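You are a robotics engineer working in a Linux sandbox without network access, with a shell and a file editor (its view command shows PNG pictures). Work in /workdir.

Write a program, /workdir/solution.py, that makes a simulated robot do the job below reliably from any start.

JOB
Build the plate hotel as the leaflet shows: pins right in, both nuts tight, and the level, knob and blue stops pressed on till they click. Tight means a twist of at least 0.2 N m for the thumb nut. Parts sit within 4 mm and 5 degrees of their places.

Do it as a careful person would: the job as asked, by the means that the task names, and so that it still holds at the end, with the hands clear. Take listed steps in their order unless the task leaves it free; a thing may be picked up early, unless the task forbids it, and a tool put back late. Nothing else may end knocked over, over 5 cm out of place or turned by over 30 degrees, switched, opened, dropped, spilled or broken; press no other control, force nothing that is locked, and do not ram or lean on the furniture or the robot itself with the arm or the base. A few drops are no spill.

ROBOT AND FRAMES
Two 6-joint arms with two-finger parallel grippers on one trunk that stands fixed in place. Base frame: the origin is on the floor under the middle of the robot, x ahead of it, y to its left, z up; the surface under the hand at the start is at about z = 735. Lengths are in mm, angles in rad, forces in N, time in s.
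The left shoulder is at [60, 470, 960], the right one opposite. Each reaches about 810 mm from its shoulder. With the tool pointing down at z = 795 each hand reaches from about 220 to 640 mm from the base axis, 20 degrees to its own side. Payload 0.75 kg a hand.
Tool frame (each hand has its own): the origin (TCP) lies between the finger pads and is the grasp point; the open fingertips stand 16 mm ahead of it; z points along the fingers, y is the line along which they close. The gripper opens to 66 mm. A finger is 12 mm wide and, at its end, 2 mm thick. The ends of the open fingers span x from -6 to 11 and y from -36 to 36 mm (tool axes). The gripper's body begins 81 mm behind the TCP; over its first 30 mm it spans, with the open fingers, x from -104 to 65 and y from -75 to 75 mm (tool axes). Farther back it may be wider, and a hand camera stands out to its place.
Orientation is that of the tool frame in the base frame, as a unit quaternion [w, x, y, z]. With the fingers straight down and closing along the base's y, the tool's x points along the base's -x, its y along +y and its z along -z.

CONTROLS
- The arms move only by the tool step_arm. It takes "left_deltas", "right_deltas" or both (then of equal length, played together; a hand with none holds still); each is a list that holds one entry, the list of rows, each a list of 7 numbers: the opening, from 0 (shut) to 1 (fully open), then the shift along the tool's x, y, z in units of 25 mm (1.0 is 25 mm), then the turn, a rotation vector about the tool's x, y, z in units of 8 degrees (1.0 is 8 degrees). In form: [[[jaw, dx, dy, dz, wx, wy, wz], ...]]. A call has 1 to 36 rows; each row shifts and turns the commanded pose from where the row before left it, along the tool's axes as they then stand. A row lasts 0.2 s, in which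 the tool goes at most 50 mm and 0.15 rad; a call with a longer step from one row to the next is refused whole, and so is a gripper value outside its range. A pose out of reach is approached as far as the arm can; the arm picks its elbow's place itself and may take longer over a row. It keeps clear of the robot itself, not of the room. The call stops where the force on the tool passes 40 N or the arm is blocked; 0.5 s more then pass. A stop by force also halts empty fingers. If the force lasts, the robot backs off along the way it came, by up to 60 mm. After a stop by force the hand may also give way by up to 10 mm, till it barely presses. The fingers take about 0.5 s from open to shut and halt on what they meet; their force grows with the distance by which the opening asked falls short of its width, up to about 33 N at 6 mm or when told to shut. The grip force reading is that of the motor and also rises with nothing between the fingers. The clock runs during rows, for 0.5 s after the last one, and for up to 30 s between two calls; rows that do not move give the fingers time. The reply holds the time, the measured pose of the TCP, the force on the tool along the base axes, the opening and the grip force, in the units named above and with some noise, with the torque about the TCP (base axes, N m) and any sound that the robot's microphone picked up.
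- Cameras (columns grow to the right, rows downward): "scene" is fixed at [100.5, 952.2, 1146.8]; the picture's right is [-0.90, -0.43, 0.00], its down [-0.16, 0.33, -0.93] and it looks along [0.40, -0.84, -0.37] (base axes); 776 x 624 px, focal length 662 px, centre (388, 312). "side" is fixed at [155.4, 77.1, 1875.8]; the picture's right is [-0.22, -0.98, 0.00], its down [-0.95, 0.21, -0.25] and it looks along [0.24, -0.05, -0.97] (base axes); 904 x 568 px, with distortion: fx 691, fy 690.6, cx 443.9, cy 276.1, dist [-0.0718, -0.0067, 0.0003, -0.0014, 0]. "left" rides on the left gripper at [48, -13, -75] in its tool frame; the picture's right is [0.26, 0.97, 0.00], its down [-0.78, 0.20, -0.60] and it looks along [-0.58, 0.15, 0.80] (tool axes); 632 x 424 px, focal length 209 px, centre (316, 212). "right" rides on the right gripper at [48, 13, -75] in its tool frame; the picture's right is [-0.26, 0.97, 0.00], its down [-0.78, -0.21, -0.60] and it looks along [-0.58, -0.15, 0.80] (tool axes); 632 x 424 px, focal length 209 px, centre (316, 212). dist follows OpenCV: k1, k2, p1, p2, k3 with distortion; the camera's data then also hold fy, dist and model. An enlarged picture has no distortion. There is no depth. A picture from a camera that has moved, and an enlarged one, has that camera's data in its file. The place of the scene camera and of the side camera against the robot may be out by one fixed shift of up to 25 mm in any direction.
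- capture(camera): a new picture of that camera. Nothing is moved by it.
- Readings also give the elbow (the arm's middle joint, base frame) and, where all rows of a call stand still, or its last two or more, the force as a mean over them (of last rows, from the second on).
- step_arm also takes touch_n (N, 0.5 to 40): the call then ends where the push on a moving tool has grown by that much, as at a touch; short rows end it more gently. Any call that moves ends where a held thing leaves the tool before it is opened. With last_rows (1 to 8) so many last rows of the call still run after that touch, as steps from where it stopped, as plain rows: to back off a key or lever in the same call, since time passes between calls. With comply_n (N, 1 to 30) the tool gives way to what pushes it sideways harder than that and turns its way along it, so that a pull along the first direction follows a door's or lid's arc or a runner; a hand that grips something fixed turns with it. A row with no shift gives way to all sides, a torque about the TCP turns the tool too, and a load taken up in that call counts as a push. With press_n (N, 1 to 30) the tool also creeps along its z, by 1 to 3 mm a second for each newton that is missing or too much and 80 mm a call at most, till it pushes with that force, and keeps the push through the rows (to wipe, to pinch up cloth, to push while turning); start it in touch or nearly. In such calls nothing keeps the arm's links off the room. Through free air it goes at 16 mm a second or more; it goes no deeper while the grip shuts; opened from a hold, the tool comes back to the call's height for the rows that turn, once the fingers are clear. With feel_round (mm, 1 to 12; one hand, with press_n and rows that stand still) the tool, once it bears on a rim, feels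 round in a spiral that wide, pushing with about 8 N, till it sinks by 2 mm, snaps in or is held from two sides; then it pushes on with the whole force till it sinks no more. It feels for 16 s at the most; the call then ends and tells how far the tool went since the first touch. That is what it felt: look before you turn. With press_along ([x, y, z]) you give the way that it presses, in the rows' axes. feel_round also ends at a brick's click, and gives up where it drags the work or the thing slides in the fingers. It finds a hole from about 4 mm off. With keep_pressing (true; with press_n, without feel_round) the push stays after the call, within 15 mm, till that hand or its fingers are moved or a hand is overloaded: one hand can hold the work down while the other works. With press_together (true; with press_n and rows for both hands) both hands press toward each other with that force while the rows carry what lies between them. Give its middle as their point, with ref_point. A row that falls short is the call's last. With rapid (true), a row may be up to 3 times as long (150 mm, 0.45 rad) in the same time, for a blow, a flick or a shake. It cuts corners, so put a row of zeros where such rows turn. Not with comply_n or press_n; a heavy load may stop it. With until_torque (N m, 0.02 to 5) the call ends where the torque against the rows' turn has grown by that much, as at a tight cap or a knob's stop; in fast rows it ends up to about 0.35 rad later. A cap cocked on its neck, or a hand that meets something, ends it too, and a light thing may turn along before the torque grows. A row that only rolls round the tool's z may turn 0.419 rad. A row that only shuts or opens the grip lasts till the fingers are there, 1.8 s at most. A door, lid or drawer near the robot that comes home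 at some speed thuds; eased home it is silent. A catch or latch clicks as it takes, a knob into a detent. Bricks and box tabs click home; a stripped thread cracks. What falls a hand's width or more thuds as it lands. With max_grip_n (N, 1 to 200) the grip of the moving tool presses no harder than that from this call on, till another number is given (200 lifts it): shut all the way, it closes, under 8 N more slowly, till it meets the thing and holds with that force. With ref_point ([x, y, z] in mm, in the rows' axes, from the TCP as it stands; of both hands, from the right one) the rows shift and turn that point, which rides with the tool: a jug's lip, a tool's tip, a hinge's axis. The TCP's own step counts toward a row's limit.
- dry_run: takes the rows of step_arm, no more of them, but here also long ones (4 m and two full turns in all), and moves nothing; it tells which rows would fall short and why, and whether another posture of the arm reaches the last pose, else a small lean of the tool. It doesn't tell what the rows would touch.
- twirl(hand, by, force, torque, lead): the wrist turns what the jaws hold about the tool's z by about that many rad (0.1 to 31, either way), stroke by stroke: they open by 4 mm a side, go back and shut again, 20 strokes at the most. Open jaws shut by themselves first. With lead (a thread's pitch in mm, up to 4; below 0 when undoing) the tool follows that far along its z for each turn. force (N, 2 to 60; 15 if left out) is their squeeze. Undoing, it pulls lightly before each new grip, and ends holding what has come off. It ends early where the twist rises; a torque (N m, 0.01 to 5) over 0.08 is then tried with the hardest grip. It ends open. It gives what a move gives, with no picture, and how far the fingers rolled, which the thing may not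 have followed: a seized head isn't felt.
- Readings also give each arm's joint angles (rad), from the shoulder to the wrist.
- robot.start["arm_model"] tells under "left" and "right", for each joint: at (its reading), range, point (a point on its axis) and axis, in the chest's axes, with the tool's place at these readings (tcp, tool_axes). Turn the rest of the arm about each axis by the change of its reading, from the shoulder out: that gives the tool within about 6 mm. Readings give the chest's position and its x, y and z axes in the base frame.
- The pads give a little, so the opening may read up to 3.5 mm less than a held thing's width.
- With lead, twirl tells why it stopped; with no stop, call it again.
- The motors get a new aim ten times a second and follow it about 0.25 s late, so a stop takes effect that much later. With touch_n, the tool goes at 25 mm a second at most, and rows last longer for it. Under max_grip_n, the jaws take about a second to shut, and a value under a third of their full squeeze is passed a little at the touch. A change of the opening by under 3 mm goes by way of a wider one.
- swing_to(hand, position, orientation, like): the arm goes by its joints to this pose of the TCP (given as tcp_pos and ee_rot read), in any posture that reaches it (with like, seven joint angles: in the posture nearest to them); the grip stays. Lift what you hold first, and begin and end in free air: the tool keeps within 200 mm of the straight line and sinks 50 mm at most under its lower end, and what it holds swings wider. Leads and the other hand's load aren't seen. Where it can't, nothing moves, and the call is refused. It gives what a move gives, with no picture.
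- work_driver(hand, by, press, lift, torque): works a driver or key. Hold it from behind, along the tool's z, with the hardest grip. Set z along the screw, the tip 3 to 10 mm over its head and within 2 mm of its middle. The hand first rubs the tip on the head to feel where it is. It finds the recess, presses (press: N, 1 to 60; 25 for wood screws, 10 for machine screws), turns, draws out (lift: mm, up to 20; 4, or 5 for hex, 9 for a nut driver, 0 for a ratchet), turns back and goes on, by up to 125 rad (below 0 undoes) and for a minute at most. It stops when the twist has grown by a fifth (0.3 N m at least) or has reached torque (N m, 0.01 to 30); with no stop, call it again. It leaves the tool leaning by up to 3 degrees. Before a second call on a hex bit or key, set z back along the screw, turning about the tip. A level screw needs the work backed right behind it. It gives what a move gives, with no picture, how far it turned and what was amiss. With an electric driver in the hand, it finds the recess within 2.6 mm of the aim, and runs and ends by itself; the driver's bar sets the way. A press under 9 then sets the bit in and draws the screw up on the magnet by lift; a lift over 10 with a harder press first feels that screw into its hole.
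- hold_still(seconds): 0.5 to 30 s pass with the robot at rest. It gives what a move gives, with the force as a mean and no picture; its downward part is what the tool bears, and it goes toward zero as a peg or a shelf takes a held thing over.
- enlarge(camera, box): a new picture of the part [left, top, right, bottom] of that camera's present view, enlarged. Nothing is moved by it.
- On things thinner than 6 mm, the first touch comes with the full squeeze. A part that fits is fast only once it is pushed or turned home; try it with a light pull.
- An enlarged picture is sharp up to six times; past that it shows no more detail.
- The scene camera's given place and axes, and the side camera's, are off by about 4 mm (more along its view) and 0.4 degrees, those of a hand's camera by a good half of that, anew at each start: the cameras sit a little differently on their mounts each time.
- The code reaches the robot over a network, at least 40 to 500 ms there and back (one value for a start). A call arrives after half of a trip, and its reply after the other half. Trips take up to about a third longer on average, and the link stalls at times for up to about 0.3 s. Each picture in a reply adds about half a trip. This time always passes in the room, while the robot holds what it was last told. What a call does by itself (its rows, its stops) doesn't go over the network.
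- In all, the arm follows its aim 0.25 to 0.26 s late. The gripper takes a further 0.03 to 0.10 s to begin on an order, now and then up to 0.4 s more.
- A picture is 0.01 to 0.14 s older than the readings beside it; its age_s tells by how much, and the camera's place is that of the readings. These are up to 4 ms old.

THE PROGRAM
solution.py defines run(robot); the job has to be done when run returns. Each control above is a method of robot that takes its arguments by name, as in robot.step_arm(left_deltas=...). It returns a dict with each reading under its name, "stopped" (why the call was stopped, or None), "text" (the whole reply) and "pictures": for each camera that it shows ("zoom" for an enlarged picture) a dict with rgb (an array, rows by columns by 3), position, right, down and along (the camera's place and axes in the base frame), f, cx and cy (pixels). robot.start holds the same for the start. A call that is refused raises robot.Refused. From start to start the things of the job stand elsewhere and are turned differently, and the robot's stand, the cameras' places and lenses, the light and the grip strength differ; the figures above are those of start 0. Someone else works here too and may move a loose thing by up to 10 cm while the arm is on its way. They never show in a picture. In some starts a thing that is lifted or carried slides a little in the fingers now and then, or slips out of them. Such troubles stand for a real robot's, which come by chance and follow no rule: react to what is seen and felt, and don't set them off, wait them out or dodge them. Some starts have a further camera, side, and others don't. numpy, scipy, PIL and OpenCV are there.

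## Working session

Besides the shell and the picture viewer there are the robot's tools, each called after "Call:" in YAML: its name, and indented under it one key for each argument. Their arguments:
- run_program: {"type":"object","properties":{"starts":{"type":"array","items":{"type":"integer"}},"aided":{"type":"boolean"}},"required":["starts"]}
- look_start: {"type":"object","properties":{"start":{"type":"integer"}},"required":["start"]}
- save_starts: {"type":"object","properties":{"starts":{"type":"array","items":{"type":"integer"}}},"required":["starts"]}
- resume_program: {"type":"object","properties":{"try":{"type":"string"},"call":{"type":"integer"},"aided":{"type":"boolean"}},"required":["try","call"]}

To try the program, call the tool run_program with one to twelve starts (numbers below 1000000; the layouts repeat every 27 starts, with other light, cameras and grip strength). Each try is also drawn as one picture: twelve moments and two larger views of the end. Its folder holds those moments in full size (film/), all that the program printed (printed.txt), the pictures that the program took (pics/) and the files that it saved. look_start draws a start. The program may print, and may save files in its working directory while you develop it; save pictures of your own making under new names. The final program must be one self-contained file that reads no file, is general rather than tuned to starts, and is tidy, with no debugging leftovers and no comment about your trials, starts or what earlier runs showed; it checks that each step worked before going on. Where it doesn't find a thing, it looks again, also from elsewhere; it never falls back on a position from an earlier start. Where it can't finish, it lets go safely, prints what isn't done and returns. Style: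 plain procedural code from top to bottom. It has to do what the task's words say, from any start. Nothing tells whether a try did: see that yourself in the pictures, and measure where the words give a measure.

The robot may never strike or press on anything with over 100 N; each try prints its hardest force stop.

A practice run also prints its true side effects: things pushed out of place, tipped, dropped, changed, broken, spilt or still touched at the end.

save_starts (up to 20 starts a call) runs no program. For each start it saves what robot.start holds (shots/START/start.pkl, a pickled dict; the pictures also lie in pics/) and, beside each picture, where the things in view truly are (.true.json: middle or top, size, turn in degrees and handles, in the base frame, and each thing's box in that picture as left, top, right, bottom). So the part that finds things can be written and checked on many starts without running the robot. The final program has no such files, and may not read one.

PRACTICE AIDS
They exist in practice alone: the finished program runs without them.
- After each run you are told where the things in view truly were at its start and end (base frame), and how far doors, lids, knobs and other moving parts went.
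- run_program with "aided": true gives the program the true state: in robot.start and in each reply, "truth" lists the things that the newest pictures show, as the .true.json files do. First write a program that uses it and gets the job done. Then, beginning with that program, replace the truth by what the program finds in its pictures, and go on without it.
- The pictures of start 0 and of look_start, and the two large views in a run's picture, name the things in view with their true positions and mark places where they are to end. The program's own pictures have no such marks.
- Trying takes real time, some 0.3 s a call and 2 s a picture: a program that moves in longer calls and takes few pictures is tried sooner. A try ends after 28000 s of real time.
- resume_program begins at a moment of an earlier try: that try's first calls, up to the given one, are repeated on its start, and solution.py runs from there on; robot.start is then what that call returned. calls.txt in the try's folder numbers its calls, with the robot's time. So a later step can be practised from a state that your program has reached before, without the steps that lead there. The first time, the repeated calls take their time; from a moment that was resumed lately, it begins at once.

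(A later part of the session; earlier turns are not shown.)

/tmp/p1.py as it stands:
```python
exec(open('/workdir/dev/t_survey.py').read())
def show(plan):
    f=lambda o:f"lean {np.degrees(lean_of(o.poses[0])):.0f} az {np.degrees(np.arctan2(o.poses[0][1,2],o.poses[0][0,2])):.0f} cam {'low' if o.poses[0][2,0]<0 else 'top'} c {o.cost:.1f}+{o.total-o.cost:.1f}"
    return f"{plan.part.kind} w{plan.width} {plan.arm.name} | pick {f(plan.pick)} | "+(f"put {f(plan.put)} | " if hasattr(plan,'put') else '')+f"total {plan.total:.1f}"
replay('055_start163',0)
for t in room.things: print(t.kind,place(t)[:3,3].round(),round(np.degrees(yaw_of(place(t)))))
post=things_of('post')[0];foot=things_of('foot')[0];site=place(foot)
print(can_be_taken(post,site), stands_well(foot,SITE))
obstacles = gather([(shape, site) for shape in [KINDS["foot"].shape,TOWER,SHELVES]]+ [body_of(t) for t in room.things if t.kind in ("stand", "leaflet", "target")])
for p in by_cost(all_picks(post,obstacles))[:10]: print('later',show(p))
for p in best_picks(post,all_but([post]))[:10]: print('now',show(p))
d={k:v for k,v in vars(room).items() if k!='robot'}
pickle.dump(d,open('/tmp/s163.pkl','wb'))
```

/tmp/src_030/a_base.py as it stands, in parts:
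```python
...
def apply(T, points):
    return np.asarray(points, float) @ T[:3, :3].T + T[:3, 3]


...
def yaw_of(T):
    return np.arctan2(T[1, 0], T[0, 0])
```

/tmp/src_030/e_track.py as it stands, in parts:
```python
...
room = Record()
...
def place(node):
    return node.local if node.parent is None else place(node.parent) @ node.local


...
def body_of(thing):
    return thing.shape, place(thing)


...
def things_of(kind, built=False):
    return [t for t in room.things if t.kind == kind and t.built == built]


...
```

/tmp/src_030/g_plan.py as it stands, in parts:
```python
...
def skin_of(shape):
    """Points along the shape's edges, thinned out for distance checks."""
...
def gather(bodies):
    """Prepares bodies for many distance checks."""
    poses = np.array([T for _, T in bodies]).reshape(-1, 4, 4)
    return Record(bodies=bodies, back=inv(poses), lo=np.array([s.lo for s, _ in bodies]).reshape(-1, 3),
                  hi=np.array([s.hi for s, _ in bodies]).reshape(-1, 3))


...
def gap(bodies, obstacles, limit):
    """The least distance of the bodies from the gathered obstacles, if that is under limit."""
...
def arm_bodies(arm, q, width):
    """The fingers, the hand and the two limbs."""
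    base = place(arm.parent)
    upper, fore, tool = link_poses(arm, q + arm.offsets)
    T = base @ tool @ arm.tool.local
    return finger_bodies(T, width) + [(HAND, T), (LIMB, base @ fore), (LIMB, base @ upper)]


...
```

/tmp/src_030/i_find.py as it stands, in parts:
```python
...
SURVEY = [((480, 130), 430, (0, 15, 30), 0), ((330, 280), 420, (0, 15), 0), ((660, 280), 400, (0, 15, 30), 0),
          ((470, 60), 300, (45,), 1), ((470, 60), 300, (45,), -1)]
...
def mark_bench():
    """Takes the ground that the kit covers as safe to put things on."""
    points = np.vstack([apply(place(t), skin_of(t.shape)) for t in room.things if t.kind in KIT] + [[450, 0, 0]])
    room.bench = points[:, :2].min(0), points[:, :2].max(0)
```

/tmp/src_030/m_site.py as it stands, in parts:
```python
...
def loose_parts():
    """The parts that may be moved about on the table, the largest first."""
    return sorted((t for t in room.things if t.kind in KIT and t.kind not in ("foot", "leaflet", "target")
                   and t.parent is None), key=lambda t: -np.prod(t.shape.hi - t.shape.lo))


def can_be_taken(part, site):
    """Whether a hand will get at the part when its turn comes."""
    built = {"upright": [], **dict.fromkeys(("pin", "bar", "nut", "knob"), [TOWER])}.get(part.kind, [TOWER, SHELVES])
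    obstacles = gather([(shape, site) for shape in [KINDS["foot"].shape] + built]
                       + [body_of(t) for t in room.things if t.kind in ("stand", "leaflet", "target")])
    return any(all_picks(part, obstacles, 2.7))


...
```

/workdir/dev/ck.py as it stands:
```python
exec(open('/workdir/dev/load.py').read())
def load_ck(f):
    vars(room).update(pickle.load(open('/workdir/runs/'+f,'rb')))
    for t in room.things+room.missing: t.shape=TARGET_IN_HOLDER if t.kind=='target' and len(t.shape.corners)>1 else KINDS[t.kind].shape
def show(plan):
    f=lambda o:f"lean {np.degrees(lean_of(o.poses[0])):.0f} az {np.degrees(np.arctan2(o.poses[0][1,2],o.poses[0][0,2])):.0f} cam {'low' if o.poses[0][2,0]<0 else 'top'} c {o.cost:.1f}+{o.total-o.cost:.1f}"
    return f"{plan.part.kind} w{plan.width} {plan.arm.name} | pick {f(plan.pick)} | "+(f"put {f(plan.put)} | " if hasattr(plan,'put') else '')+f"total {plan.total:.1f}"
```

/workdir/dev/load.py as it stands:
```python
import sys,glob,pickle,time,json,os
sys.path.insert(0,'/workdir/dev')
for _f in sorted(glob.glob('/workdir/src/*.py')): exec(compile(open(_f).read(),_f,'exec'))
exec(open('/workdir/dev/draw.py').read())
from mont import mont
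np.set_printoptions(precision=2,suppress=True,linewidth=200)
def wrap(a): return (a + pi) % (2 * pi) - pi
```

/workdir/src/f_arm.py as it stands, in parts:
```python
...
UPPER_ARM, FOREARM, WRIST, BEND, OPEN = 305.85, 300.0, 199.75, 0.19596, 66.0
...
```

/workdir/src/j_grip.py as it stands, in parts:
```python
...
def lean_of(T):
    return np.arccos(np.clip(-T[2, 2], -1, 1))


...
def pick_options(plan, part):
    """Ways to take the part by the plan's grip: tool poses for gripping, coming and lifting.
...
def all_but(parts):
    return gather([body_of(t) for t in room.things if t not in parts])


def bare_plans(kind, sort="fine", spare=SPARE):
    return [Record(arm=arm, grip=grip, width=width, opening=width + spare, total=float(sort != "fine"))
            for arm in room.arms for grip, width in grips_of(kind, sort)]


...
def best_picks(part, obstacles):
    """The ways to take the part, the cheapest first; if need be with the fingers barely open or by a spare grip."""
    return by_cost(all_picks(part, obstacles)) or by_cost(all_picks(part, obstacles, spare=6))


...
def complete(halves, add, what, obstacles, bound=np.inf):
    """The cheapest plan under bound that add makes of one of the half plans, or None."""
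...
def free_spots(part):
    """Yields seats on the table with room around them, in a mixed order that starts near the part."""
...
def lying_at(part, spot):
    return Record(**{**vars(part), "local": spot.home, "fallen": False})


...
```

```bash
cd /workdir && sed -n 125,140p src/c_parts.py; mkdir -p runs/x163 && ln -sfn ../055_start163/pics runs/x163/pics && cp runs/055_start163/calls.txt runs/x163/ && cp runs/051_start134/ck_32.pkl runs/x163/ && python - <<'E'
L=[]
for s,cs in (('l',(4,7,10,13,16)),('r',(20,23,26,29,32))):
    for c in cs: L+= [f'[{c-2} 0] follow {s}',f'[{c} 0] study']
L+=['[32 0] SURVEY']
open('/workdir/runs/x163/log.txt','w').write('\n'.join(L))
E
sed -i "s/055_start163/x163/" /tmp/p1.py; timeout 500 python /tmp/p1.py
```

```text
    "knob": round_kind([lathe("z", (0, 0), [(10.9, 0), (10.9, 12.8)]), hole("z", (0, 0), 4.2, 0, -1),
                        lathe("z", (0, 0), [(10.9, 12.8)] + rounded(16, 17.1, 29, 0, 3.5))], 22, 32, (-55, 0), 29, 82),
    "nest": make_kind(nest_solids(), fine=[((0, y, 26), EX, 30) for y in (30, 10)], tilts=(19, 42),
                      rough=[((s * 33, y, 27), EY, 19.2) for s in BOTH for y in (-53.6, 64)],
                      falls=[rot_x(radians(181.2))], spare=[((0, y, 26), EX, 30) for y in (-15, 25)]),
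    "stop": round_kind([lathe("z", (0, 0), rounded(9, 0, 18, 1, 1.7)), hole("z", (0, 0), 3.3, 0, -1)], 11.5, 18),
    "post": make_kind(post_solids(), symmetry=2,
                      fine=[((0, 0, 34), EY, 24), ((0, 0, 49), EY, 12.8)],
                      rough=[((0, 0, 50), EX, 53.2)], spare=[((0, 0, 22), EX, 30), ((0, 0, 26), EY, 24)],
                      falls=[rot_y(radians(-73)), rot_x(pi / 2), rot_y(pi)]),
    "level": round_kind([lathe("z", (0, 0), rounded(13, 0, 18, 1.8, 1))]
                        + [hole("z", (0, 0), r, 18, 1) for r in (2.7, 11.1)], 16, 26),
    "holder": make_kind(HOLDER),
    "target": make_kind([box(-23, 23, -2, 2, 0, 60, 1.5), print_on(box(-17, 17, -2, 2, 21.2, 55.2, 1.5))],
                        shift(0, 0, 6), 2, falls=[rot_x(pi / 2)],
                        fine=[((0, 0, 46), EY, 4)], spare=[((0, 0, 40), EX, 46)]),
stand [-0.  0.  2.] 0
unseen [0. 0. 0.] 0
foot [402.  17. 735.] -91
upright [ 443. -178.  741.] 180
upright [433. 213. 741.] -6
knob [564. 383. 735.] 5
level [541. 445. 735.] 10
stop [507. 376. 735.] 0
stop [588. 332. 735.] 0
nut [584. 129. 735.] 0
nest [287. 247. 735.] -91
nest [316. 505. 735.] 2
bar [198.  11. 735.] 96
pin [224. 147. 743.] -108
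leaflet [635. 287. 737.] -94
stop [ 672. -199.  735.] 0
post [580.  68. 735.] 77
target [ 582. -399.  741.] 12
stop [ 617. -285.  735.] 0
nut [ 568. -145.  735.] 0
nest [ 303. -476.  735.] 134
nest [ 272. -273.  735.] -76
pin [ 224. -118.  743.] -77
False True
```

```bash
cd /workdir && cp /tmp/s163.pkl runs/x163/ck_32.pkl && cat > /tmp/p2.py <<'E'
exec(open('/workdir/dev/ck.py').read())
load_ck('x163/ck_32.pkl')
post=things_of('post')[0];foot=things_of('foot')[0];site=place(foot)
lf=things_of('leaflet')[0];print(apply(place(lf),skin_of(lf.shape)).min(0),apply(place(lf),skin_of(lf.shape)).max(0))
for sort in('fine','rough','spare'):
  for plan in bare_plans('post',sort,6):
    for o in pick_options(plan,post):
        out=[]
        q=o.path
        for angles in q[0], (q[0] + q[1]) / 2, q[1], q[2]:
            b=arm_bodies(plan.arm,angles,min(plan.opening,OPEN))
            for t in room.things:
                if t is post: continue
                ob=gather([body_of(t)])
                a,c=gap(b[:2],ob,9),gap(b[2:4],ob,20)
                if a<2 or c<7: out.append(f"{t.kind}:{a:.0f}/{c:.0f}")
        print(sort,plan.width,plan.arm.name,f"lean {np.degrees(lean_of(o.poses[0])):.0f} az {np.degrees(np.arctan2(o.poses[0][1,2],o.poses[0][0,2])):.0f} c {o.cost:.1f}",out)
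E
timeout 500 python /tmp/p2.py | head -120; cat src/f_arm.py | sed -n 1,110p
```

```text
[621.48  67.24 736.12] [ 799.48  495.08 1001.3 ]
rough 53.2 left lean 23 az -12 c 0.8 ['unseen:-45/4', 'unseen:-16/20', 'unseen:-1/20']
rough 53.2 left lean 23 az -12 c 0.5 ['unseen:-45/7', 'unseen:-15/20', 'unseen:-1/20']
rough 53.2 left lean 30 az -12 c 0.2 ['unseen:-45/-8', 'unseen:-18/20', 'unseen:-1/20']
rough 53.2 left lean 30 az -12 c 0.2 ['unseen:-45/-11', 'unseen:-17/17', 'unseen:-1/20']
rough 53.2 left lean 38 az -13 c 0.3 ['unseen:-45/-20', 'unseen:-20/6', 'unseen:-2/20']
rough 53.2 left lean 38 az -13 c 0.3 ['unseen:-45/-30', 'unseen:-20/-3', 'unseen:-1/15']
rough 53.2 left lean 45 az -13 c 0.5 ['unseen:-45/-33', 'foot:9/3', 'unseen:-23/-9', 'unseen:-1/13', 'unseen:-2/12']
rough 53.2 left lean 45 az -13 c 0.5 ['unseen:-45/-45', 'unseen:-23/-25', 'unseen:-0/-3', 'unseen:-1/-4']
rough 53.2 left lean 53 az -13 c 0.7 ['unseen:-45/-44', 'foot:9/-5', 'unseen:-26/-26', 'unseen:-7/-7', 'unseen:-2/-1']
rough 53.2 left lean 53 az -13 c 0.7 ['unseen:-45/-45', 'unseen:-26/-45', 'unseen:-7/-28', 'unseen:-1/-22']
rough 53.2 left lean 60 az -13 c 0.8 ['unseen:-45/-44', 'foot:9/-11', 'unseen:-30/-43', 'foot:9/0', 'unseen:-14/-27', 'unseen:-1/-14']
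rough 53.2 left lean 60 az -13 c 0.8 ['unseen:-45/-45', 'foot:9/-5', 'unseen:-30/-45', 'unseen:-14/-44', 'unseen:-1/-40']
rough 53.2 left lean 68 az -13 c 1.0 ['unseen:-45/-44', 'foot:8/-12', 'unseen:-34/-44', 'foot:9/-6', 'unseen:-22/-45', 'unseen:-1/-27']
rough 53.2 left lean 68 az -13 c 1.0 ['unseen:-45/-44', 'foot:4/-6', 'unseen:-33/-44', 'foot:5/-5', 'unseen:-21/-44', 'foot:9/-4', 'unseen:-1/-44', 'foot:9/6']
rough 53.2 left lean 68 az -13 c 1.0 ['unseen:-45/-44', 'foot:4/-6', 'unseen:-33/-44', 'foot:5/-5', 'unseen:-21/-44', 'foot:9/-4', 'unseen:-1/-44', 'foot:9/6']
rough 53.2 left lean 68 az -13 c 1.0 ['unseen:-45/-44', 'foot:8/-12', 'unseen:-34/-44', 'foot:9/-6', 'unseen:-22/-45', 'unseen:-1/-27']
rough 53.2 left lean 60 az -13 c 0.8 ['unseen:-45/-45', 'foot:9/-5', 'unseen:-30/-45', 'unseen:-14/-44', 'unseen:-1/-40']
rough 53.2 left lean 60 az -13 c 0.8 ['unseen:-45/-44', 'foot:9/-11', 'unseen:-30/-43', 'foot:9/0', 'unseen:-14/-27', 'unseen:-1/-14']
rough 53.2 left lean 53 az -13 c 0.7 ['unseen:-45/-45', 'unseen:-26/-45', 'unseen:-7/-28', 'unseen:-1/-22']
rough 53.2 left lean 53 az -13 c 0.7 ['unseen:-45/-44', 'foot:9/-5', 'unseen:-26/-26', 'unseen:-7/-7', 'unseen:-2/-1']
rough 53.2 left lean 45 az -13 c 0.5 ['unseen:-45/-45', 'unseen:-23/-25', 'unseen:-0/-3', 'unseen:-1/-4']
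rough 53.2 left lean 45 az -13 c 0.5 ['unseen:-45/-33', 'foot:9/3', 'unseen:-23/-9', 'unseen:-1/13', 'unseen:-2/12']
rough 53.2 left lean 38 az -13 c 0.3 ['unseen:-45/-30', 'unseen:-20/-3', 'unseen:-1/15']
rough 53.2 left lean 38 az -13 c 0.3 ['unseen:-45/-20', 'unseen:-20/6', 'unseen:-2/20']
rough 53.2 left lean 30 az -12 c 0.2 ['unseen:-45/-11', 'unseen:-17/17', 'unseen:-1/20']
rough 53.2 left lean 30 az -12 c 0.2 ['unseen:-45/-8', 'unseen:-18/20', 'unseen:-1/20']
rough 53.2 left lean 23 az -12 c 0.5 ['unseen:-45/7', 'unseen:-15/20', 'unseen:-1/20']
rough 53.2 left lean 23 az -12 c 0.8 ['unseen:-45/4', 'unseen:-16/20', 'unseen:-1/20']
spare 30 left lean 53 az -13 c 0.7 ['unseen:-45/-44', 'foot:2/-6', 'unseen:-45/-45', 'foot:-0/1', 'unseen:-35/-45', 'unseen:-29/-44']
spare 30 left lean 60 az -13 c 0.9 ['unseen:-45/-45', 'foot:-2/-11', 'unseen:-45/-43', 'foot:-6/-11', 'unseen:-42/-45', 'unseen:-29/-42', 'foot:9/-3']
spare 30 left lean 60 az -13 c 0.9 ['unseen:-45/-45', 'foot:-3/-10', 'unseen:-45/-45', 'foot:-9/-7', 'unseen:-42/-45', 'foot:-1/-5', 'unseen:-29/-45']
spare 30 left lean 68 az -13 c 1.1 ['unseen:-45/-45', 'foot:-4/-13', 'unseen:-45/-44', 'foot:-9/-7', 'unseen:-45/-45', 'foot:-3/1', 'unseen:-29/-45', 'foot:9/-10']
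spare 30 left lean 68 az -13 c 1.1 ['unseen:-45/-44', 'foot:-4/-15', 'unseen:-45/-45', 'foot:-9/-7', 'unseen:-45/-45', 'foot:-5/-6', 'unseen:-29/-43', 'foot:9/-6']
spare 30 left lean 68 az -13 c 1.1 ['unseen:-45/-44', 'foot:-4/-15', 'unseen:-45/-45', 'foot:-9/-7', 'unseen:-45/-45', 'foot:-5/-6', 'unseen:-29/-43', 'foot:9/-6']
spare 30 left lean 68 az -13 c 1.1 ['unseen:-45/-45', 'foot:-4/-13', 'unseen:-45/-44', 'foot:-9/-7', 'unseen:-45/-45', 'foot:-3/1', 'unseen:-29/-45', 'foot:9/-10']
spare 30 left lean 60 az -13 c 0.9 ['unseen:-45/-45', 'foot:-3/-10', 'unseen:-45/-45', 'foot:-9/-7', 'unseen:-42/-45', 'foot:-1/-5', 'unseen:-29/-45']
spare 30 left lean 60 az -13 c 0.9 ['unseen:-45/-45', 'foot:-2/-11', 'unseen:-45/-43', 'foot:-6/-11', 'unseen:-42/-45', 'unseen:-29/-42', 'foot:9/-3']
spare 30 left lean 53 az -13 c 0.7 ['unseen:-45/-44', 'foot:2/-6', 'unseen:-45/-45', 'foot:-0/1', 'unseen:-35/-45', 'unseen:-29/-44']
# ---------------------------------------------------------------- the arms
# q holds the six joint angles as the motors read them. The soft joints trail their command
# by a sag and by the friction band, so the command runs that much ahead of the path.

UPPER_ARM, FOREARM, WRIST, BEND, OPEN = 305.85, 300.0, 199.75, 0.19596, 66.0
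LOWEST = np.array([-2.9, -1.7, 0.5, -2.9, 0.22, -2.9])
HIGHEST = np.array([2.9, 1.2, 2.9, 2.9, 2.1, 2.9])
STIFFNESS = np.array([72, 240, 210, 30, 130, 9]) * 1e3
WANDER = np.array([1.0, 1.0, 1.0, 2.5, 2.0, 2.5]) / 1e3


def link_poses(arm, q):
    s = arm.side
    upper = pose(rot_z(s * q[0]) @ rot_y(q[1] + BEND), (60, -470 * s, 960))
    fore = upper @ pose(rot_y(q[2] - BEND), (0, 0, UPPER_ARM))
    wrist = fore @ pose(rot_z(s * q[3]) @ rot_y(q[4]) @ rot_z(s * q[5]), (0, 0, FOREARM))
    return upper, fore, wrist @ shift(0, 0, WRIST)


def tool_pose(arm, q):
    return link_poses(arm, q)[2]


def jacobian(arm, q):
    """The tool's twist, in its own frame, for a turn of each joint."""
    upper, fore = [inv(tool_pose(arm, q)) @ T for T in link_poses(arm, q)[:2]]
    s = arm.side
    axes = np.array([s * upper[:3, :3] @ rot_y(-q[1] - BEND) @ EZ, upper[:3, 1], fore[:3, 1], s * fore[:3, 2],
                     rot_z(-s * q[5]) @ EY, s * EZ])
    points = np.array([upper[:3, 3], upper[:3, 3], fore[:3, 3]] + [-WRIST * EZ] * 3)
    return np.c_[np.cross(points, axes), axes].T


def joints_for(arm, T):
    """The motor angles that truly bring the tool to T, or None."""
    s, T = arm.side, inv(place(arm.parent)) @ T @ inv(arm.tool.local)
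    wrist = T[:3, 3] - WRIST * T[:3, 2] - (60, -470 * s, 960)
    fold = (wrist @ wrist - UPPER_ARM ** 2 - FOREARM ** 2) / (2 * UPPER_ARM * FOREARM)
    if abs(fold) > 1:
        return None
    heading, elbow = np.arctan2(wrist[1], wrist[0]), np.arccos(fold)
    pitch = np.arctan2(norm(wrist[:2]), wrist[2]) - np.arctan2(FOREARM * sin(elbow), UPPER_ARM + FOREARM * fold)
    M = (rot_z(heading) @ rot_y(pitch + elbow)).T @ T[:3, :3]
    q = np.array([s * heading, pitch - BEND, elbow + BEND, s * np.arctan2(M[1, 2], M[0, 2]),
                  np.arccos(np.clip(M[2, 2], -1, 1)), s * np.arctan2(M[2, 1], -M[2, 0])]) - arm.offsets
    return q if (q > LOWEST).all() and (q < HIGHEST).all() else None


def true_pose(arm, q):
    return place(arm.parent) @ tool_pose(arm, q + arm.offsets) @ arm.tool.local


def set_joints(arm, q):
    """Takes in new motor angles. What the offsets do not explain fades as the arm moves."""
    step = twist_of(inv(tool_pose(arm, arm.q)) @ tool_pose(arm, q))
    kept = np.exp(-norm(step[:3]) / 200 - norm(step[3:]) / 0.8)
    arm.q, arm.basis, arm.local = q, jacobian(arm, q + arm.offsets), tool_pose(arm, q + arm.offsets)
    arm.tool.local = blend(np.eye(4), arm.tool.local, kept)
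    noise = (arm.basis * WANDER ** 2) @ arm.basis.T + np.diag([0.2] * 3 + [0] * 3)
    loosen(arm.tool, (1 - kept ** 2) * noise, kept)


def read_joints(arm, reply):
    """The joint readings, refined by the finer reading of the tool's position."""
    q = np.delete(reply[arm.name + "_joint angles"], 2)
    miss = apply(inv(tool_pose(arm, q)), reply[arm.name + "_tcp_pos"])
    J = jacobian(arm, q)[:3]
    return q + J.T @ np.linalg.solve(J @ J.T + 100 * np.eye(3), miss)


def listen(reply):
    room.heard += reply["text"].partition("heard:")[2].partition("\n")[0]
    return reply


def take_reply(reply):
    for arm in room.arms:
        if arm.name + "_tcp_pos" in reply:
            set_joints(arm, read_joints(arm, reply))
            arm.width = float(reply[arm.name + "_grip_width"])
    return listen(reply)


def sag_and_band(q):
    """By how much the command has to lead the joints to bear the arm's weight, and to overcome friction."""
    load = 8.1 * sin(q[1] + BEND) + 4.8 * sin(q[1] + q[2])
    return np.array([[0, -2.3 * load, -7.5, 0, 0, 0], [1.9, 4 + abs(load), 5, 3, 2, 2.5]]) / 1e3


def stand_easy(arm):
    """Takes it that the command just bears the arm where it is."""
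    arm.goal, arm.strain, arm.aim = arm.q, np.zeros(6), arm.q + sag_and_band(arm.q)[0]


def add_arm(name, stand, start):
    base = add_node(stand, np.eye(4), [1.5, 1.5, 1.5, 0.002, 0.002, 0.002])
    arm = add_node(base, np.eye(4), [0.015, 0.02, 0.025, 0.05, 0.06, 0.06], name=name, offsets=np.zeros(6),
                   side=-1 if name == "left" else 1, width=OPEN, jaw=OPEN)
    arm.q = read_joints(arm, start)
    stand_easy(arm)
    arm.tool = add_node(arm, np.eye(4), [0.8, 0.8, 0.5, 0.003, 0.003, 0.003])
    arm.mount = inv(tool_pose(arm, arm.q)) @ make_picture(start["pictures"][name]).pose
    arm.camera = add_node(arm.tool, arm.mount, [2.5, 2.5, 2.5, 0.005, 0.005, 0.005])
    set_joints(arm, arm.q)
    return arm


def steps_between(arm, a, b, length, angle):
    """Joint angles from a (left out) to b, in steps that move the tool no more than that."""
    count = 1
```

```bash
cd /workdir && cat src/k_work.py; grep -n -A16 'def post_solids' src/c_parts.py
```

```text
# ---------------------------------------------------------------- keeping track of things that stray

def play_of(thing):
    """The covariance by which the thing may stray without being noticed."""
    if thing.parent is None:
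        return spread_at(upright_frame(thing), [1.5, 1.5, 0.05, 0.001, 0.001, 0.015])
    if any(thing.parent is arm.tool for arm in room.arms):
        return spread_at(inv(thing.local) @ shift(PAD), [1.5, 0.1, 1.5, 0.006, 0.06, 0.006])
    spread = [0.3, 0.4, 0.2, 0.015, 0.008, 0.012] if thing.kind == "upright" else [0.4, 0.4, 0.6, 0.015, 0.015, 0.015]
    return spread_at(shift(leading_end(thing.kind)), spread)


def stray(thing, scale):
    """Lets the thing stray by so many times its play: from where it was, or about its home if it has one."""
    kept = 1
    if thing.built and thing.home is not None:
        kept = np.sqrt(max(1 - scale ** 2, 0))
        thing.local = blend(thing.home, thing.local, kept)
    loosen(thing, play_of(thing) * scale ** 2, kept)


def belief():
    return room.cov.copy(), [t.local for t in room.things]


def believe(state):
    room.cov = state[0].copy()
    for thing, local in zip(room.things, state[1]):
        thing.local = local


def follow_up(arm, pictures, thing, least=0.6):
    """Observes a thing that may have strayed, and takes it to have strayed no more than it must."""
    before, fits = belief(), []
    for scale in (0.08, 1, 3.5):
        for loose in [t for t in room.things if rides_on(thing, t)]:
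            stray(loose, scale)
        fit = fit_thing(arm, pictures, thing, thorough=scale > 1)
        fit.state = belief()
        believe(before)
        if fit.count < 12 and scale < 1:
            return None
        if fit.match >= least and fit.surprise < 25:
            fits.append(fit)
    for fit in fits:
        if fit.score + 4 > 0.96 * max(other.score for other in fits):
            believe(fit.state)
            correct(fit.H, fit.S, fit.change, fit.cov)
            return True
    return False


def lies_reversed(arm, pictures, thing):
    """Whether a loose thing fits the pictures better end for end; if so, that is taken in."""
    long = thing.kind in ("nest", "upright", "pin")
    if thing.parent is not None or not (long or (thing.fallen and thing.kind in ("stop", "level"))):
        return False
    before, fits = belief(), []
    middle = shift(inv(KINDS[thing.kind].rest)[:3, 3] if long else middle_of(thing.shape))
    for angle in 0, pi:
        flip = rot_z(angle) if thing.kind in ("nest", "pin") else rot_y(angle)
        set_on_table(thing, place(thing) @ middle @ pose(flip) @ inv(middle), 12 if long else 2)
        fits.append((fit_thing(arm, pictures, thing, thorough=long), belief()))
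        believe(before)
    (straight, _), (fit, state) = fits
    if fit.match < 0.75 or (fit.match < straight.match + 0.07 if long else fit.proof < straight.proof + 4):
        return False
    believe(state)
    correct(fit.H, fit.S, fit.change, fit.cov)
    return True


def look_at(arm, thing, margin=12):
    """Whether the thing shows about where and how it is believed to be; None if that is out of sight."""
    pictures = look_over(arm, apply(place(thing), skin_of(thing.shape)), margin)
    return follow_up(arm, pictures, thing) and not lies_reversed(arm, pictures, thing)


def search_round(arm, thing, point):
    """Looks for a missing thing that may have fallen from this point."""
    thing.fallen = thing.kind != "foot" and thing.shape is not TARGET_IN_HOLDER
    for distance, leans, across in (370, (0, 15, 30), EY), (370, (0, 15, 30), EX), (300, (45, 60), None):
        if thing in room.missing and go_and_view(arm, (*point[:2], TABLE), distance, leans, across):
            study(arm, (*point[:2], 320))


def look_again(arm, thing):
    """Looks for a thing that has just been missed: where it was, then on the table round that."""
    if thing in load_of(other_arm(arm)):
        return
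    middle = centre_of(thing)
    for distance, leans in (200, (0, 15, 30, 45)), (330, (0, 15, 30)), (260, (30, 45)):
        if go_and_view(arm, middle, distance, leans):
            if thing in room.things and look_at(arm, thing):
                return
            if not thing.built and thing in room.things:
                lose(thing)
            if (thing in room.missing and find_in_view(arm, shoot_clear_half(arm), thing, (*middle[:2], 170))
                    and make_sure(arm, thing)):
                return
    if thing in room.things:
        lose(thing)
    search_round(arm, thing, middle)


# ---------------------------------------------------------------- taking a part

EMPTY = 1.2


def steer(arm, goal, tolerance=0.7, tries=3):
    """Brings the tool to the goal, till its pads are within the tolerance. False if something is in the way."""
    def miss():
        return norm(apply(goal, PAD) - apply(place(arm.tool), PAD))
    for _ in range(tries):
        before = miss()
        if before > tolerance and not (glide(arm, goal) and miss() < max(7, 0.7 * before)):
            return False
    return True


def holds(arm, width):
    return max(width - 5, EMPTY) < arm.width < width + 4


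def reach_for(hand, thing, grip, approach):
    """Comes by these joint angles and shuts the fingers on the thing. Backs away and looks if that fails."""
    arm = hand.arm
    arm.jaw = min(hand.opening, OPEN)
    if not travel(arm, approach):
        return False
    seen = look_at(arm, thing)
    if seen or (seen is None and thing.fallen):
        goal = place(thing) @ grip
        if glide(arm, goal @ shift(0, 0, -12), 14) and steer(arm, goal, 1.2):
            set_jaw(arm, 0)
            if holds(arm, hand.width):
                return True
        let_go(arm, hand.opening)
        if look_at(arm, thing):
            return False
    look_again(arm, thing)
    return False


def let_go(arm, opening):
    """Leaves what the fingers hold where it is and backs away, if it can to where the hand is clear."""
    if arm.width > EMPTY:
        set_jaw(arm, opening - 2)
    T, obstacles = place(arm.tool), gather(surroundings(arm))
    ends = [shift(-nearer, 0, up) @ T @ shift(0, 0, -back)
            for back, nearer, up in ((50, 0, 0), (50, 15, 0), (30, 0, 0), (20, 0, 20), (0, 0, 25))]
    return any(glide(arm, end) for end in sorted(ends, key=lambda end: gap([(HAND, end)], obstacles, 5) < 5))


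def grasp(plan, approach):
    """Grips the part where it is; the fingers centre and square it between them."""
    arm, part, grip, room.heard = plan.arm, plan.part, plan.pick.squared, ""
    park(other_arm(arm))
    if not reach_for(plan, part, plan.pick.grip, approach):
        return False
    if part.shape is TARGET_IN_HOLDER:
        add_thing("holder", None, place(part))
        part.shape = KINDS["target"].shape
    hand_over(part, arm.tool)
    part.built, part.local = False, part.local @ plan.pick.grip @ inv(grip)
    pads = inv(part.local) @ shift(PAD)
    loosen(part, spread_at(pads, [0.3, 2.5, 0.3, 0.04, 0.01, 0.06]))
    measure(part, arm.tool, inv(grip), spread_at(pads, [30, 0.15, 30, 0.006, 1, 0.006]))
    return True


def take(plan):
    """Grips and lifts the part. One that is then held, but not seen where it should be, is put back."""
    if not grasp(plan, plan.pick.path[1]):
        return False
    arm, part, low = plan.arm, plan.part, place(plan.arm.tool)
    glide(arm, shift(plan.pick.poses[2][:3, 3] - plan.pick.poses[0][:3, 3]) @ low)
    if look_at(arm, part, 8):
        return True
    set_jaw(arm, 0, 3)
    if part.kind == "target" or not holds(arm, plan.width) or look_at(arm, part, 8) is not False:
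        return True
    glide(arm, low)
    hand_over(part, None)
    let_go(arm, plan.opening)
    look_again(arm, part)
    return False


# ---------------------------------------------------------------- fitting a part

SNAP_FITS = "knob", "stop", "level"


def tool_at(plan, offset):
    """The tool's pose that holds the part at this offset from its seat."""
    return seat_pose(plan.seat) @ shift(offset) @ plan.put.symmetry @ inv(plan.part.local @ plan.pick.symmetry)


def offset_of(plan):
    """Where the part's leading end is, from where it belongs."""
    tip = leading_end(plan.part.kind)
    return apply(inv(seat_pose(plan.seat)) @ place(plan.part), tip) - tip


def still_out(plan):
    return -offset_of(plan) @ plan.seat.way


def way_in_hand(plan):
    return (inv(place(plan.arm.tool)) @ seat_pose(plan.seat))[:3, :3] @ plan.seat.way


def has_snapped(plan):
    """Whether a snap fit has clicked since it was gripped, and has not popped out since."""
    return plan.seat.kind in SNAP_FITS and max(map(room.heard.rfind, ("snap", "click"))) > room.heard.rfind("pop")


def has_entered(plan):
    inside = still_out(plan) < plan.seat.depth - 3 and norm(np.cross(offset_of(plan), plan.seat.way)) < 6
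    return inside or has_snapped(plan)


def is_home(plan):
    """Whether the part is right in and square; a long one must not be turned aside either."""
    kind, way = plan.seat.kind, plan.seat.way
    tilt = turn_vector(inv(seat_pose(plan.seat) @ plan.put.symmetry @ inv(plan.pick.symmetry)) @ place(plan.part))
    aside = {"nest": 2.3, "upright": 6, "bar": 6, "post": 6, "target": 6}.get(kind, 360)
    return (norm(offset_of(plan)) < 4 and still_out(plan) < 2.5
            and norm(np.cross(tilt, way)) < radians(6) and abs(tilt @ way) < radians(aside))


def look_at_fit(plan):
    """Looks at the part's leading end and at the mouth of its seat. False if either isn't there."""
    arm, part, seat = plan.arm, plan.part, plan.seat
    tip = leading_end(part.kind)
    points = [apply(place(part), tip), apply(seat_pose(seat), tip - seat.depth * seat.way)]
    pictures = look_over(arm, points, np.clip(size_of(part.shape) / 1.5, 22, 34))
    return False not in [follow_up(arm, pictures, thing) for thing in (part, seat.parent)]


def search_pattern(way):
    """Offsets across the way, from the middle outward."""
    a, b = [axis for axis in np.eye(3) if axis @ way == 0]
    rings = (0, 3), (1.2, 5), (2.3, 4)
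    return [r * (a * cos(2.4 * k + r) + b * sin(2.4 * k + r)) for r, count in rings for k in range(count)]


def hover(plan, aside):
    """Holds the part a little before the mouth of its seat. False if the hand cannot."""
    for height in 11, 5:
        if can_go_on(plan) and glide(plan.arm, tool_at(plan, aside - plan.seat.way * (plan.seat.depth + height))):
            plan.outside = plan.arm.q
            return True
    return False


def sink_to_mouth(plan, aside):
    """Brings the part just short of the mouth in short steps, so that no joint turns back."""
    seat, corrections = plan.seat, 0
    for _ in range(6):
        above = still_out(plan) - seat.depth
        corrections += above < 4.5
        if corrections > 2 or (corrections and norm(np.cross(offset_of(plan) - aside, seat.way)) < 0.7):
            break
        height = min(above - 0.3, max(3.5, 0.55 * above))
        glide(plan.arm, tool_at(plan, aside - seat.way * (seat.depth + height)))


def enter(plan, aside, feel):
    """Tries to bring the part's leading end into the mouth of its seat, if need be by feel.

    Returns by how much it drifted aside on the way.
    """
    arm, seat, drift = plan.arm, plan.seat, np.zeros(3)
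    look_at_fit(plan)
    sink_to_mouth(plan, aside)
    if holds(arm, plan.width):
        shove(arm, line_to(arm, tool_at(plan, aside - seat.way * (seat.depth - 6.5)), 2.5))
        if not has_entered(plan):
            drift = np.cross(seat.way, np.cross(offset_of(plan) - aside, seat.way))
            relax(arm)
            if feel:
                command(arm, [arm.aim], press_n=3, feel_round=3, press_along=way_in_hand(plan).tolist())
                stand_easy(arm)
        look_at_fit(plan)
    return drift


def push_along(plan, newtons):
    force = way_in_hand(plan) * newtons
    press(plan.arm, np.r_[force, np.cross(PAD, force)])


def push_home(plan):
    """Slides the entered part to the end of its way and presses it there.

    A snap fit is pressed till it clicks, and lightly from then on, since it comes off at a slight pull.
    """
    arm, seat = plan.arm, plan.seat
    if not has_snapped(plan):
        shove(arm, line_to(arm, tool_at(plan, seat.way * 2), 5))
    for newtons in (8, 13, 18, 23, 27) if seat.kind in SNAP_FITS else (seat.force,):
        if not has_snapped(plan):
            push_along(plan, newtons)
    if seat.kind in SNAP_FITS:
        push_along(plan, 4)
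    else:
        relax(arm)
    if not has_snapped(plan):
        look_at_fit(plan)
    return has_snapped(plan) if seat.kind in SNAP_FITS else is_home(plan)


def can_go_on(plan):
    """Whether the part is still held, and so that the hand can bring it home."""
    q = joints_for(plan.arm, tool_at(plan, 2 * plan.seat.way))
    return (holds(plan.arm, plan.width) and q is not None
            and gap(arm_bodies(plan.arm, q, plan.width)[2:4], all_but([plan.part]), 2) >= 2)


def insert(plan):
    """Brings the held part home from the stage, or from where it already is; else takes it back to the stage.

    A snap fit that is in but has twice not clicked is left there, to be gripped anew.
    """
    arm, seat = plan.arm, plan.seat
    drift, pushes = np.zeros(3), 0
    for count, aside in enumerate(search_pattern(seat.way)):
        if count or not has_entered(plan):
            aside = aside - 0.6 * np.clip(drift, -2, 2)
            if not hover(plan, aside):
                break
            drift = enter(plan, aside, count in (5, 9) and len(KINDS[seat.kind].turns) == 24)
        if not can_go_on(plan):
            break
        pushes += has_entered(plan)
        if has_entered(plan) and (push_home(plan) or (pushes > 1 and is_home(plan))):
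            return True
    if holds(arm, plan.width):
        follow(arm, steps_between(arm, arm.q, plan.outside, 8, 0.1))
        glide(arm, shift(seat_pose(seat)[:3, :3] @ (seat.stage + seat.way * (seat.depth + 8))) @ place(arm.tool))
    return False


def carry(plan):
    """Takes the held part to the stage of its seat."""
    for _ in range(3):
        plan.outside = joints_for(plan.arm, tool_at(plan, plan.seat.stage))
        if holds(plan.arm, plan.width) and plan.outside is not None and travel(plan.arm, plan.outside):
            return holds(plan.arm, plan.width)
    return False


def release(plan):
    """Leaves the part in its seat, and looks whether it stays there."""
    arm, part, seat = plan.arm, plan.part, plan.seat
    hand_over(part, seat.parent)
    part.built, part.plan = seat.parent is not None, plan
    home = seat.home @ plan.put.symmetry @ inv(plan.pick.symmetry)
    if part.built:
        part.home = None if part.kind == "nut" else home
        loosen(part, play_of(part))
        measure(part, seat.parent, home, play_of(part))
    else:
        set_on_table(part, shift(*part.local[:2, 3] - home[:2, 3], 0) @ home, 3)
    let_go(arm, plan.opening)
    part.fast = has_snapped(plan)
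    if not look_at(arm, part):
        look_again(arm, part)


def set_down(plan):
    """Lowers the held part onto its spot on the table."""
    arm, way = plan.arm, plan.seat.way
    look_at(arm, plan.part, 8)
    steer(arm, tool_at(plan, -4 * way))
    shove(arm, line_to(arm, tool_at(plan, 3 * way), 3))
    relax(arm)
    release(plan)


def give_up(plan):
    """Gets rid of a part that did not go in: puts it on a free spot, or else back, and looks how it lies."""
    arm, part = plan.arm, plan.part
    if holds(arm, plan.width):
        room.letdowns += [plan.pick.poses[0], plan.put.poses[0]]
        grip = shift(4 * KINDS[part.kind].rest[2, :3]) @ inv(part.local @ plan.pick.symmetry)
        held, obstacles = Record(**{**vars(plan), "grip": grip, "total": 0}), gather(surroundings(arm))
        downs = filter(None, (with_put(held, spot, obstacles, 3) for spot in free_spots(part)))
        for down in itertools.islice(downs, 8):
            if holds(arm, plan.width) and carry(down):
                return set_down(down)
    if holds(arm, plan.width) and travel(arm, plan.pick.path[2]):
        glide(arm, shift(0, 0, 3 - height_of(moving_bodies(arm, arm.q, plan.opening))) @ place(arm.tool))
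    hand_over(part, None)
    lose(part)
    let_go(arm, plan.opening)
    search_round(arm, part, centre_of(part))


def fit_in(plan):
    """Inserts the held part and lets go of it. One that slips there may have stayed in the seat."""
    if insert(plan) or not holds(plan.arm, plan.width):
        release(plan)
    else:
        give_up(plan)


def seek_foot(plan):
    """Puts the held part down, clear of wherever the foot may have been moved to, and looks for that."""
    foot = things_of("foot")[0]
    leeway = add_thing("leeway", None, place(foot))
    give_up(plan)
    room.things.remove(leeway)
    look_again(plan.arm, foot)


def deliver(plan):
    """Takes the held part to its seat, or to a spot on the table."""
    if plan.seat.parent is not None:
        plan.part.seat = plan.seat
    if not carry(plan):
        give_up(plan)
    elif plan.seat.parent is None:
        set_down(plan)
    elif look_at_fit(plan) or look_at_fit(plan):
        fit_in(plan)
    elif look_at(plan.arm, plan.seat.parent) is False:
        seek_foot(plan)
    else:
        give_up(plan)


def move_part(plan):
    if take(plan):
        deliver(plan)
    else:
        room.letdowns.append(plan.pick.poses[0])


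def pass_over(part, seats):
    """Turns a part the right way up by passing it from hand to hand. False if there is no way to."""
    passes = by_cost(itertools.islice(passes_for(part, seats), 20))
    if passes and take(passes[0].give):
        give, get = passes[0].give, passes[0].get
        held_out = travel(give.arm, give.put.path[0]) and holds(give.arm, give.width)
        get = held_out and with_pick(get, part, gather(surroundings(get.arm, [part])))
        if get and grasp(get, get.pick.path[1]):
            let_go(give.arm, give.opening)
            park(give.arm)
            look_at(get.arm, part, 8)
            deliver(get)
        else:
            park(other_arm(give.arm))
            give_up(give)
    return bool(passes)


def press_in_again(part):
    """Grips a part that is in its seat and pushes it home once more.

    A snap fit that is home, and makes no sound under the full force, has clicked unheard before.
    """
    plan = part.plan
    approach = joints_for(plan.arm, place(part) @ plan.pick.grip @ shift(0, 0, -50))
    if approach is not None and grasp(plan, approach):
        fit_in(plan)
        part.fast = part.built and (part.fast or (is_home(plan) and "pop" not in room.heard))
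56:def post_solids():
57-    wall = (6.4, 43.7), (6.4, 58), (4.1, 58), (2.5, 56.4), (2.5, 43.7)
58-    return ([box(-15, 15, -12, 12, 0, 40, 1.5), box(-26.6, 26.6, -6.4, 6.4, 40, 43.7, 1.5)]
59-            + [prism("x", [(s * a, z) for a, z in wall], -26.6, 26.6, 1.5) for s in BOTH]
60-            + [box(s * 25.2, s * 26.6, -2.5, 2.5, 43.7, 58, 1.5) for s in BOTH])
61-
62-
63-def finger_shape(s):
64-    """One finger, in the tool frame, with the gripper shut. Only its tip and its long edges show well in pictures."""
65-    def section(z, back, front, outer):
66-        return [(x, s * y, z) for x in (back, front) for y in (0.095 * (16 - z), outer)]
67-    knee = section(-39.5, -21.2, 19.2, 25.5)
68-    base = section(-47, -25, 26.5, 27) + section(-53, -26, 26, 27) + section(-59, -21.5, 21.4, 27)
69-    shape = make_shape([hull(section(15.7, -1.7, 7.8, 2.0) + knee, 1.0), hull(knee + base, 3.0),
70-                        box(-18.9, 18.9, s * 7.7, s * 26.1, -78, -59, 1.0)])
71-    shape.samples = shape.samples[(shape.samples[:, 2] > -30) | (np.abs(shape.samples[:, 5]) > 0.5)]
72-    return shape
```

```bash
cd /workdir && cat > /tmp/p3.py <<'E'
exec(open('/workdir/dev/ck.py').read())
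load_ck('x163/ck_32.pkl')
room.things.remove(things_of('unseen')[0]);mark_bench();print(room.bench)
post=things_of('post')[0];foot=things_of('foot')[0];site=place(foot)
print(can_be_taken(post,site))
for t in loose_parts(): print(t.kind,can_be_taken(t,site))
obstacles=all_but([post]);picks=best_picks(post,obstacles)
for p in picks: print(show(p))
t0=time.time();n=m=0
for spot in free_spots(post):
    n+=1
    if can_be_taken(lying_at(post,spot),site):
        m+=1
        p=complete(picks,with_put,spot,obstacles)
        if p or m<20: print(n,m,spot.local[:2,3].round(),round(np.degrees(yaw_of(spot.local))),p and show(p),round(time.time()-t0))
    if time.time()-t0>100: break
print(n,m)
E
timeout 500 python /tmp/p3.py | head -120
```

```text
(array([ 176.1 , -560.57]), array([799.48, 591.48]))
False
nest True
nest True
nest True
nest True
upright True
upright True
bar True
post False
knob True
pin True
pin True
level True
nut True
nut True
stop True
stop True
stop True
stop True
post w53.2 left | pick lean 30 az -12 cam top c 0.2+0.0 | total 1.2
post w53.2 left | pick lean 30 az -12 cam top c 0.2+0.0 | total 1.2
post w53.2 left | pick lean 30 az -12 cam low c 0.2+0.0 | total 1.2
post w53.2 left | pick lean 30 az -12 cam low c 0.2+0.0 | total 1.2
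post w53.2 left | pick lean 23 az -12 cam top c 0.5+0.0 | total 1.5
post w53.2 left | pick lean 23 az -12 cam top c 0.5+0.0 | total 1.5
post w53.2 left | pick lean 38 az -13 cam top c 0.3+0.4 | total 1.7
post w53.2 left | pick lean 38 az -13 cam top c 0.3+0.4 | total 1.7
post w53.2 left | pick lean 23 az -12 cam low c 0.8+0.0 | total 1.8
post w53.2 left | pick lean 23 az -12 cam low c 0.8+0.0 | total 1.8
post w53.2 left | pick lean 38 az -13 cam low c 0.3+0.6 | total 1.9
post w53.2 left | pick lean 38 az -13 cam low c 0.3+0.6 | total 1.9
post w53.2 left | pick lean 45 az -13 cam top c 0.5+0.5 | total 2.0
post w53.2 left | pick lean 45 az -13 cam top c 0.5+0.5 | total 2.0
post w53.2 left | pick lean 53 az -13 cam top c 0.7+0.9 | total 2.6
post w53.2 left | pick lean 53 az -13 cam top c 0.7+0.9 | total 2.6
4 1 [594. -54.] 87 None 0
17 2 [ 676. -145.] -80 None 1
29 3 [541. -87.] 21 None 2
40 4 [573. -79.] 78 None 2
51 5 [602. -74.] -94 None 2
62 6 [627. -79.] -49 None 3
64 7 [633. -37.] 159 None 3
65 8 [647. -57.] -29 None 4
72 9 [ 600. -201.] 99 None 4
74 10 [ 741. -292.] 98 None 4
75 11 [ 673. -248.] 113 None 4
82 12 [ 650. -353.] -40 None 5
84 13 [ 234. -179.] 167 None 5
92 14 [ 701. -272.] 149 None 5
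98 15 [ 542. -108.] -121 None 6
100 16 [654. -99.] -126 None 6
101 17 [ 735. -346.] 143 None 6
102 18 [ 530. -222.] 169 None 6
107 19 [ 644. -344.] -84 None 6
587 156 [239.  81.] -95 post w53.2 left | pick lean 30 az -12 cam top c 0.2+0.0 | put lean 30 az 175 cam top c 0.0+0.0 | total 1.2 32
1043 373 [ 313. -182.] 6 post w53.2 left | pick lean 38 az -13 cam top c 0.3+0.4 | put lean 38 az -84 cam top c 0.3+0.0 | total 2.0 57
1251 491 [ 273. -195.] -172 post w53.2 left | pick lean 30 az -12 cam top c 0.2+0.0 | put lean 30 az -82 cam top c 2.4+0.2 | total 3.9 68
1877 756
```

```bash
cd /workdir; ls dev; cat dev/t_dead.py; ls runs | grep -E 'start(28|55|82|109)$'
```

```text
allplan.sh
build.py
ck.py
cmp_fall.py
dims.py
dims2.py
dm.py
draw.py
dumps.py
err3.pkl
errfit.py
ev.sh
extra.py
geo1.py
geo2.py
geo3.py
harness.py
kin0.py
lag.py
lg.sh
load.py
mk.sh
models0.py
mont.py
mover.py
mv.py
obs_hand.pkl
ortho.py
ov.py
pc.py
plan_pic.py
plot.py
pm.py
replay.py
seq.py
sh.sh
slips.py
snaps.py
stat.py
sub.py
t_cal.py
t_col.py
t_dead.py
t_fall.py
t_fall2.py
t_find.py
t_pass.py
t_plan.py
t_strokes.py
t_surv2.py
t_survey.py
t_survey_all.py
t_way.py
top.py
tp.py
verbose_line.txt
x_drop.py
x_drop2.py
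x_drop3.py
x_drop4.py
x_drop5.py
x_shift.py
x_survey.py
x_tip.py
exec(open('/workdir/dev/ck.py').read())
import re,glob,time,sys,collections
rs=np.random.RandomState(int(sys.argv[1]));C=[]
for f in glob.glob('/workdir/runs/05[12]_*/log.txt')+glob.glob('/workdir/runs/04[567]_*/log.txt'):
    for l in open(f):
        m=re.search(r'CHECKPOINT (\d+) (\w+)',l)
        if m and m.group(2) in KIT: C.append((f.split('/')[-2],m.group(1),m.group(2)))
moves=[]
def press_in_again(p): pass
if len(sys.argv)>3: C=[c for c in C if c[2] in sys.argv[3].split(",")]
def move_part(p): moves.append(p)
t0=time.time();N=collections.Counter()
while time.time()-t0<float(sys.argv[2]):
    run,n,kind=C[rs.randint(len(C))]
    load_ck(f'{run}/ck_{n}.pkl')
    for t in room.things:
        for k,v in dict(seat=None,home=None,fallen=False).items(): vars(t).setdefault(k,v)
    parts=things_of(kind)
    if not parts or any(p.fallen or p.parent is not None for p in parts): continue
    try:
        seats=next([s for s in ss if not part_in(s)] for _,ss in steps() if any(not part_in(s) for s in ss))
    except Exception: continue
    if seats[0].kind!=kind: continue
    part=parts[rs.randint(len(parts))];T0=part.local;obs=all_but([part]);c=centre_of(part)
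    for _ in range(50):
        a,d=rs.uniform(0,2*pi),rs.uniform(40,100)
        T=shift(c+(d*cos(a),d*sin(a),0))@pose(rot_z(rs.uniform(-.5,.5)))@shift(-c)@T0
        if gap([(part.shape,T)],obs,10)>=10 and apply(T,skin_of(part.shape))[:,0].min()>room.bench[0][0]: break
    else: continue
    part.local=T;moves.clear();t=time.time()
    ok=advance([part],seats);N[kind]+=1
    if not ok or moves[0].part is not part: print('DEAD' if not ok else 'clear',run,n,kind,c[:2].round(),'->',centre_of(part)[:2].round(),'foot',place(things_of('foot')[0])[:2,3].round(),'picks',len(best_picks(part,obs)),round(time.time()-t,1),flush=True)
print(sum(N.values()),dict(N))
031_start28
036_start55
044_start109
```

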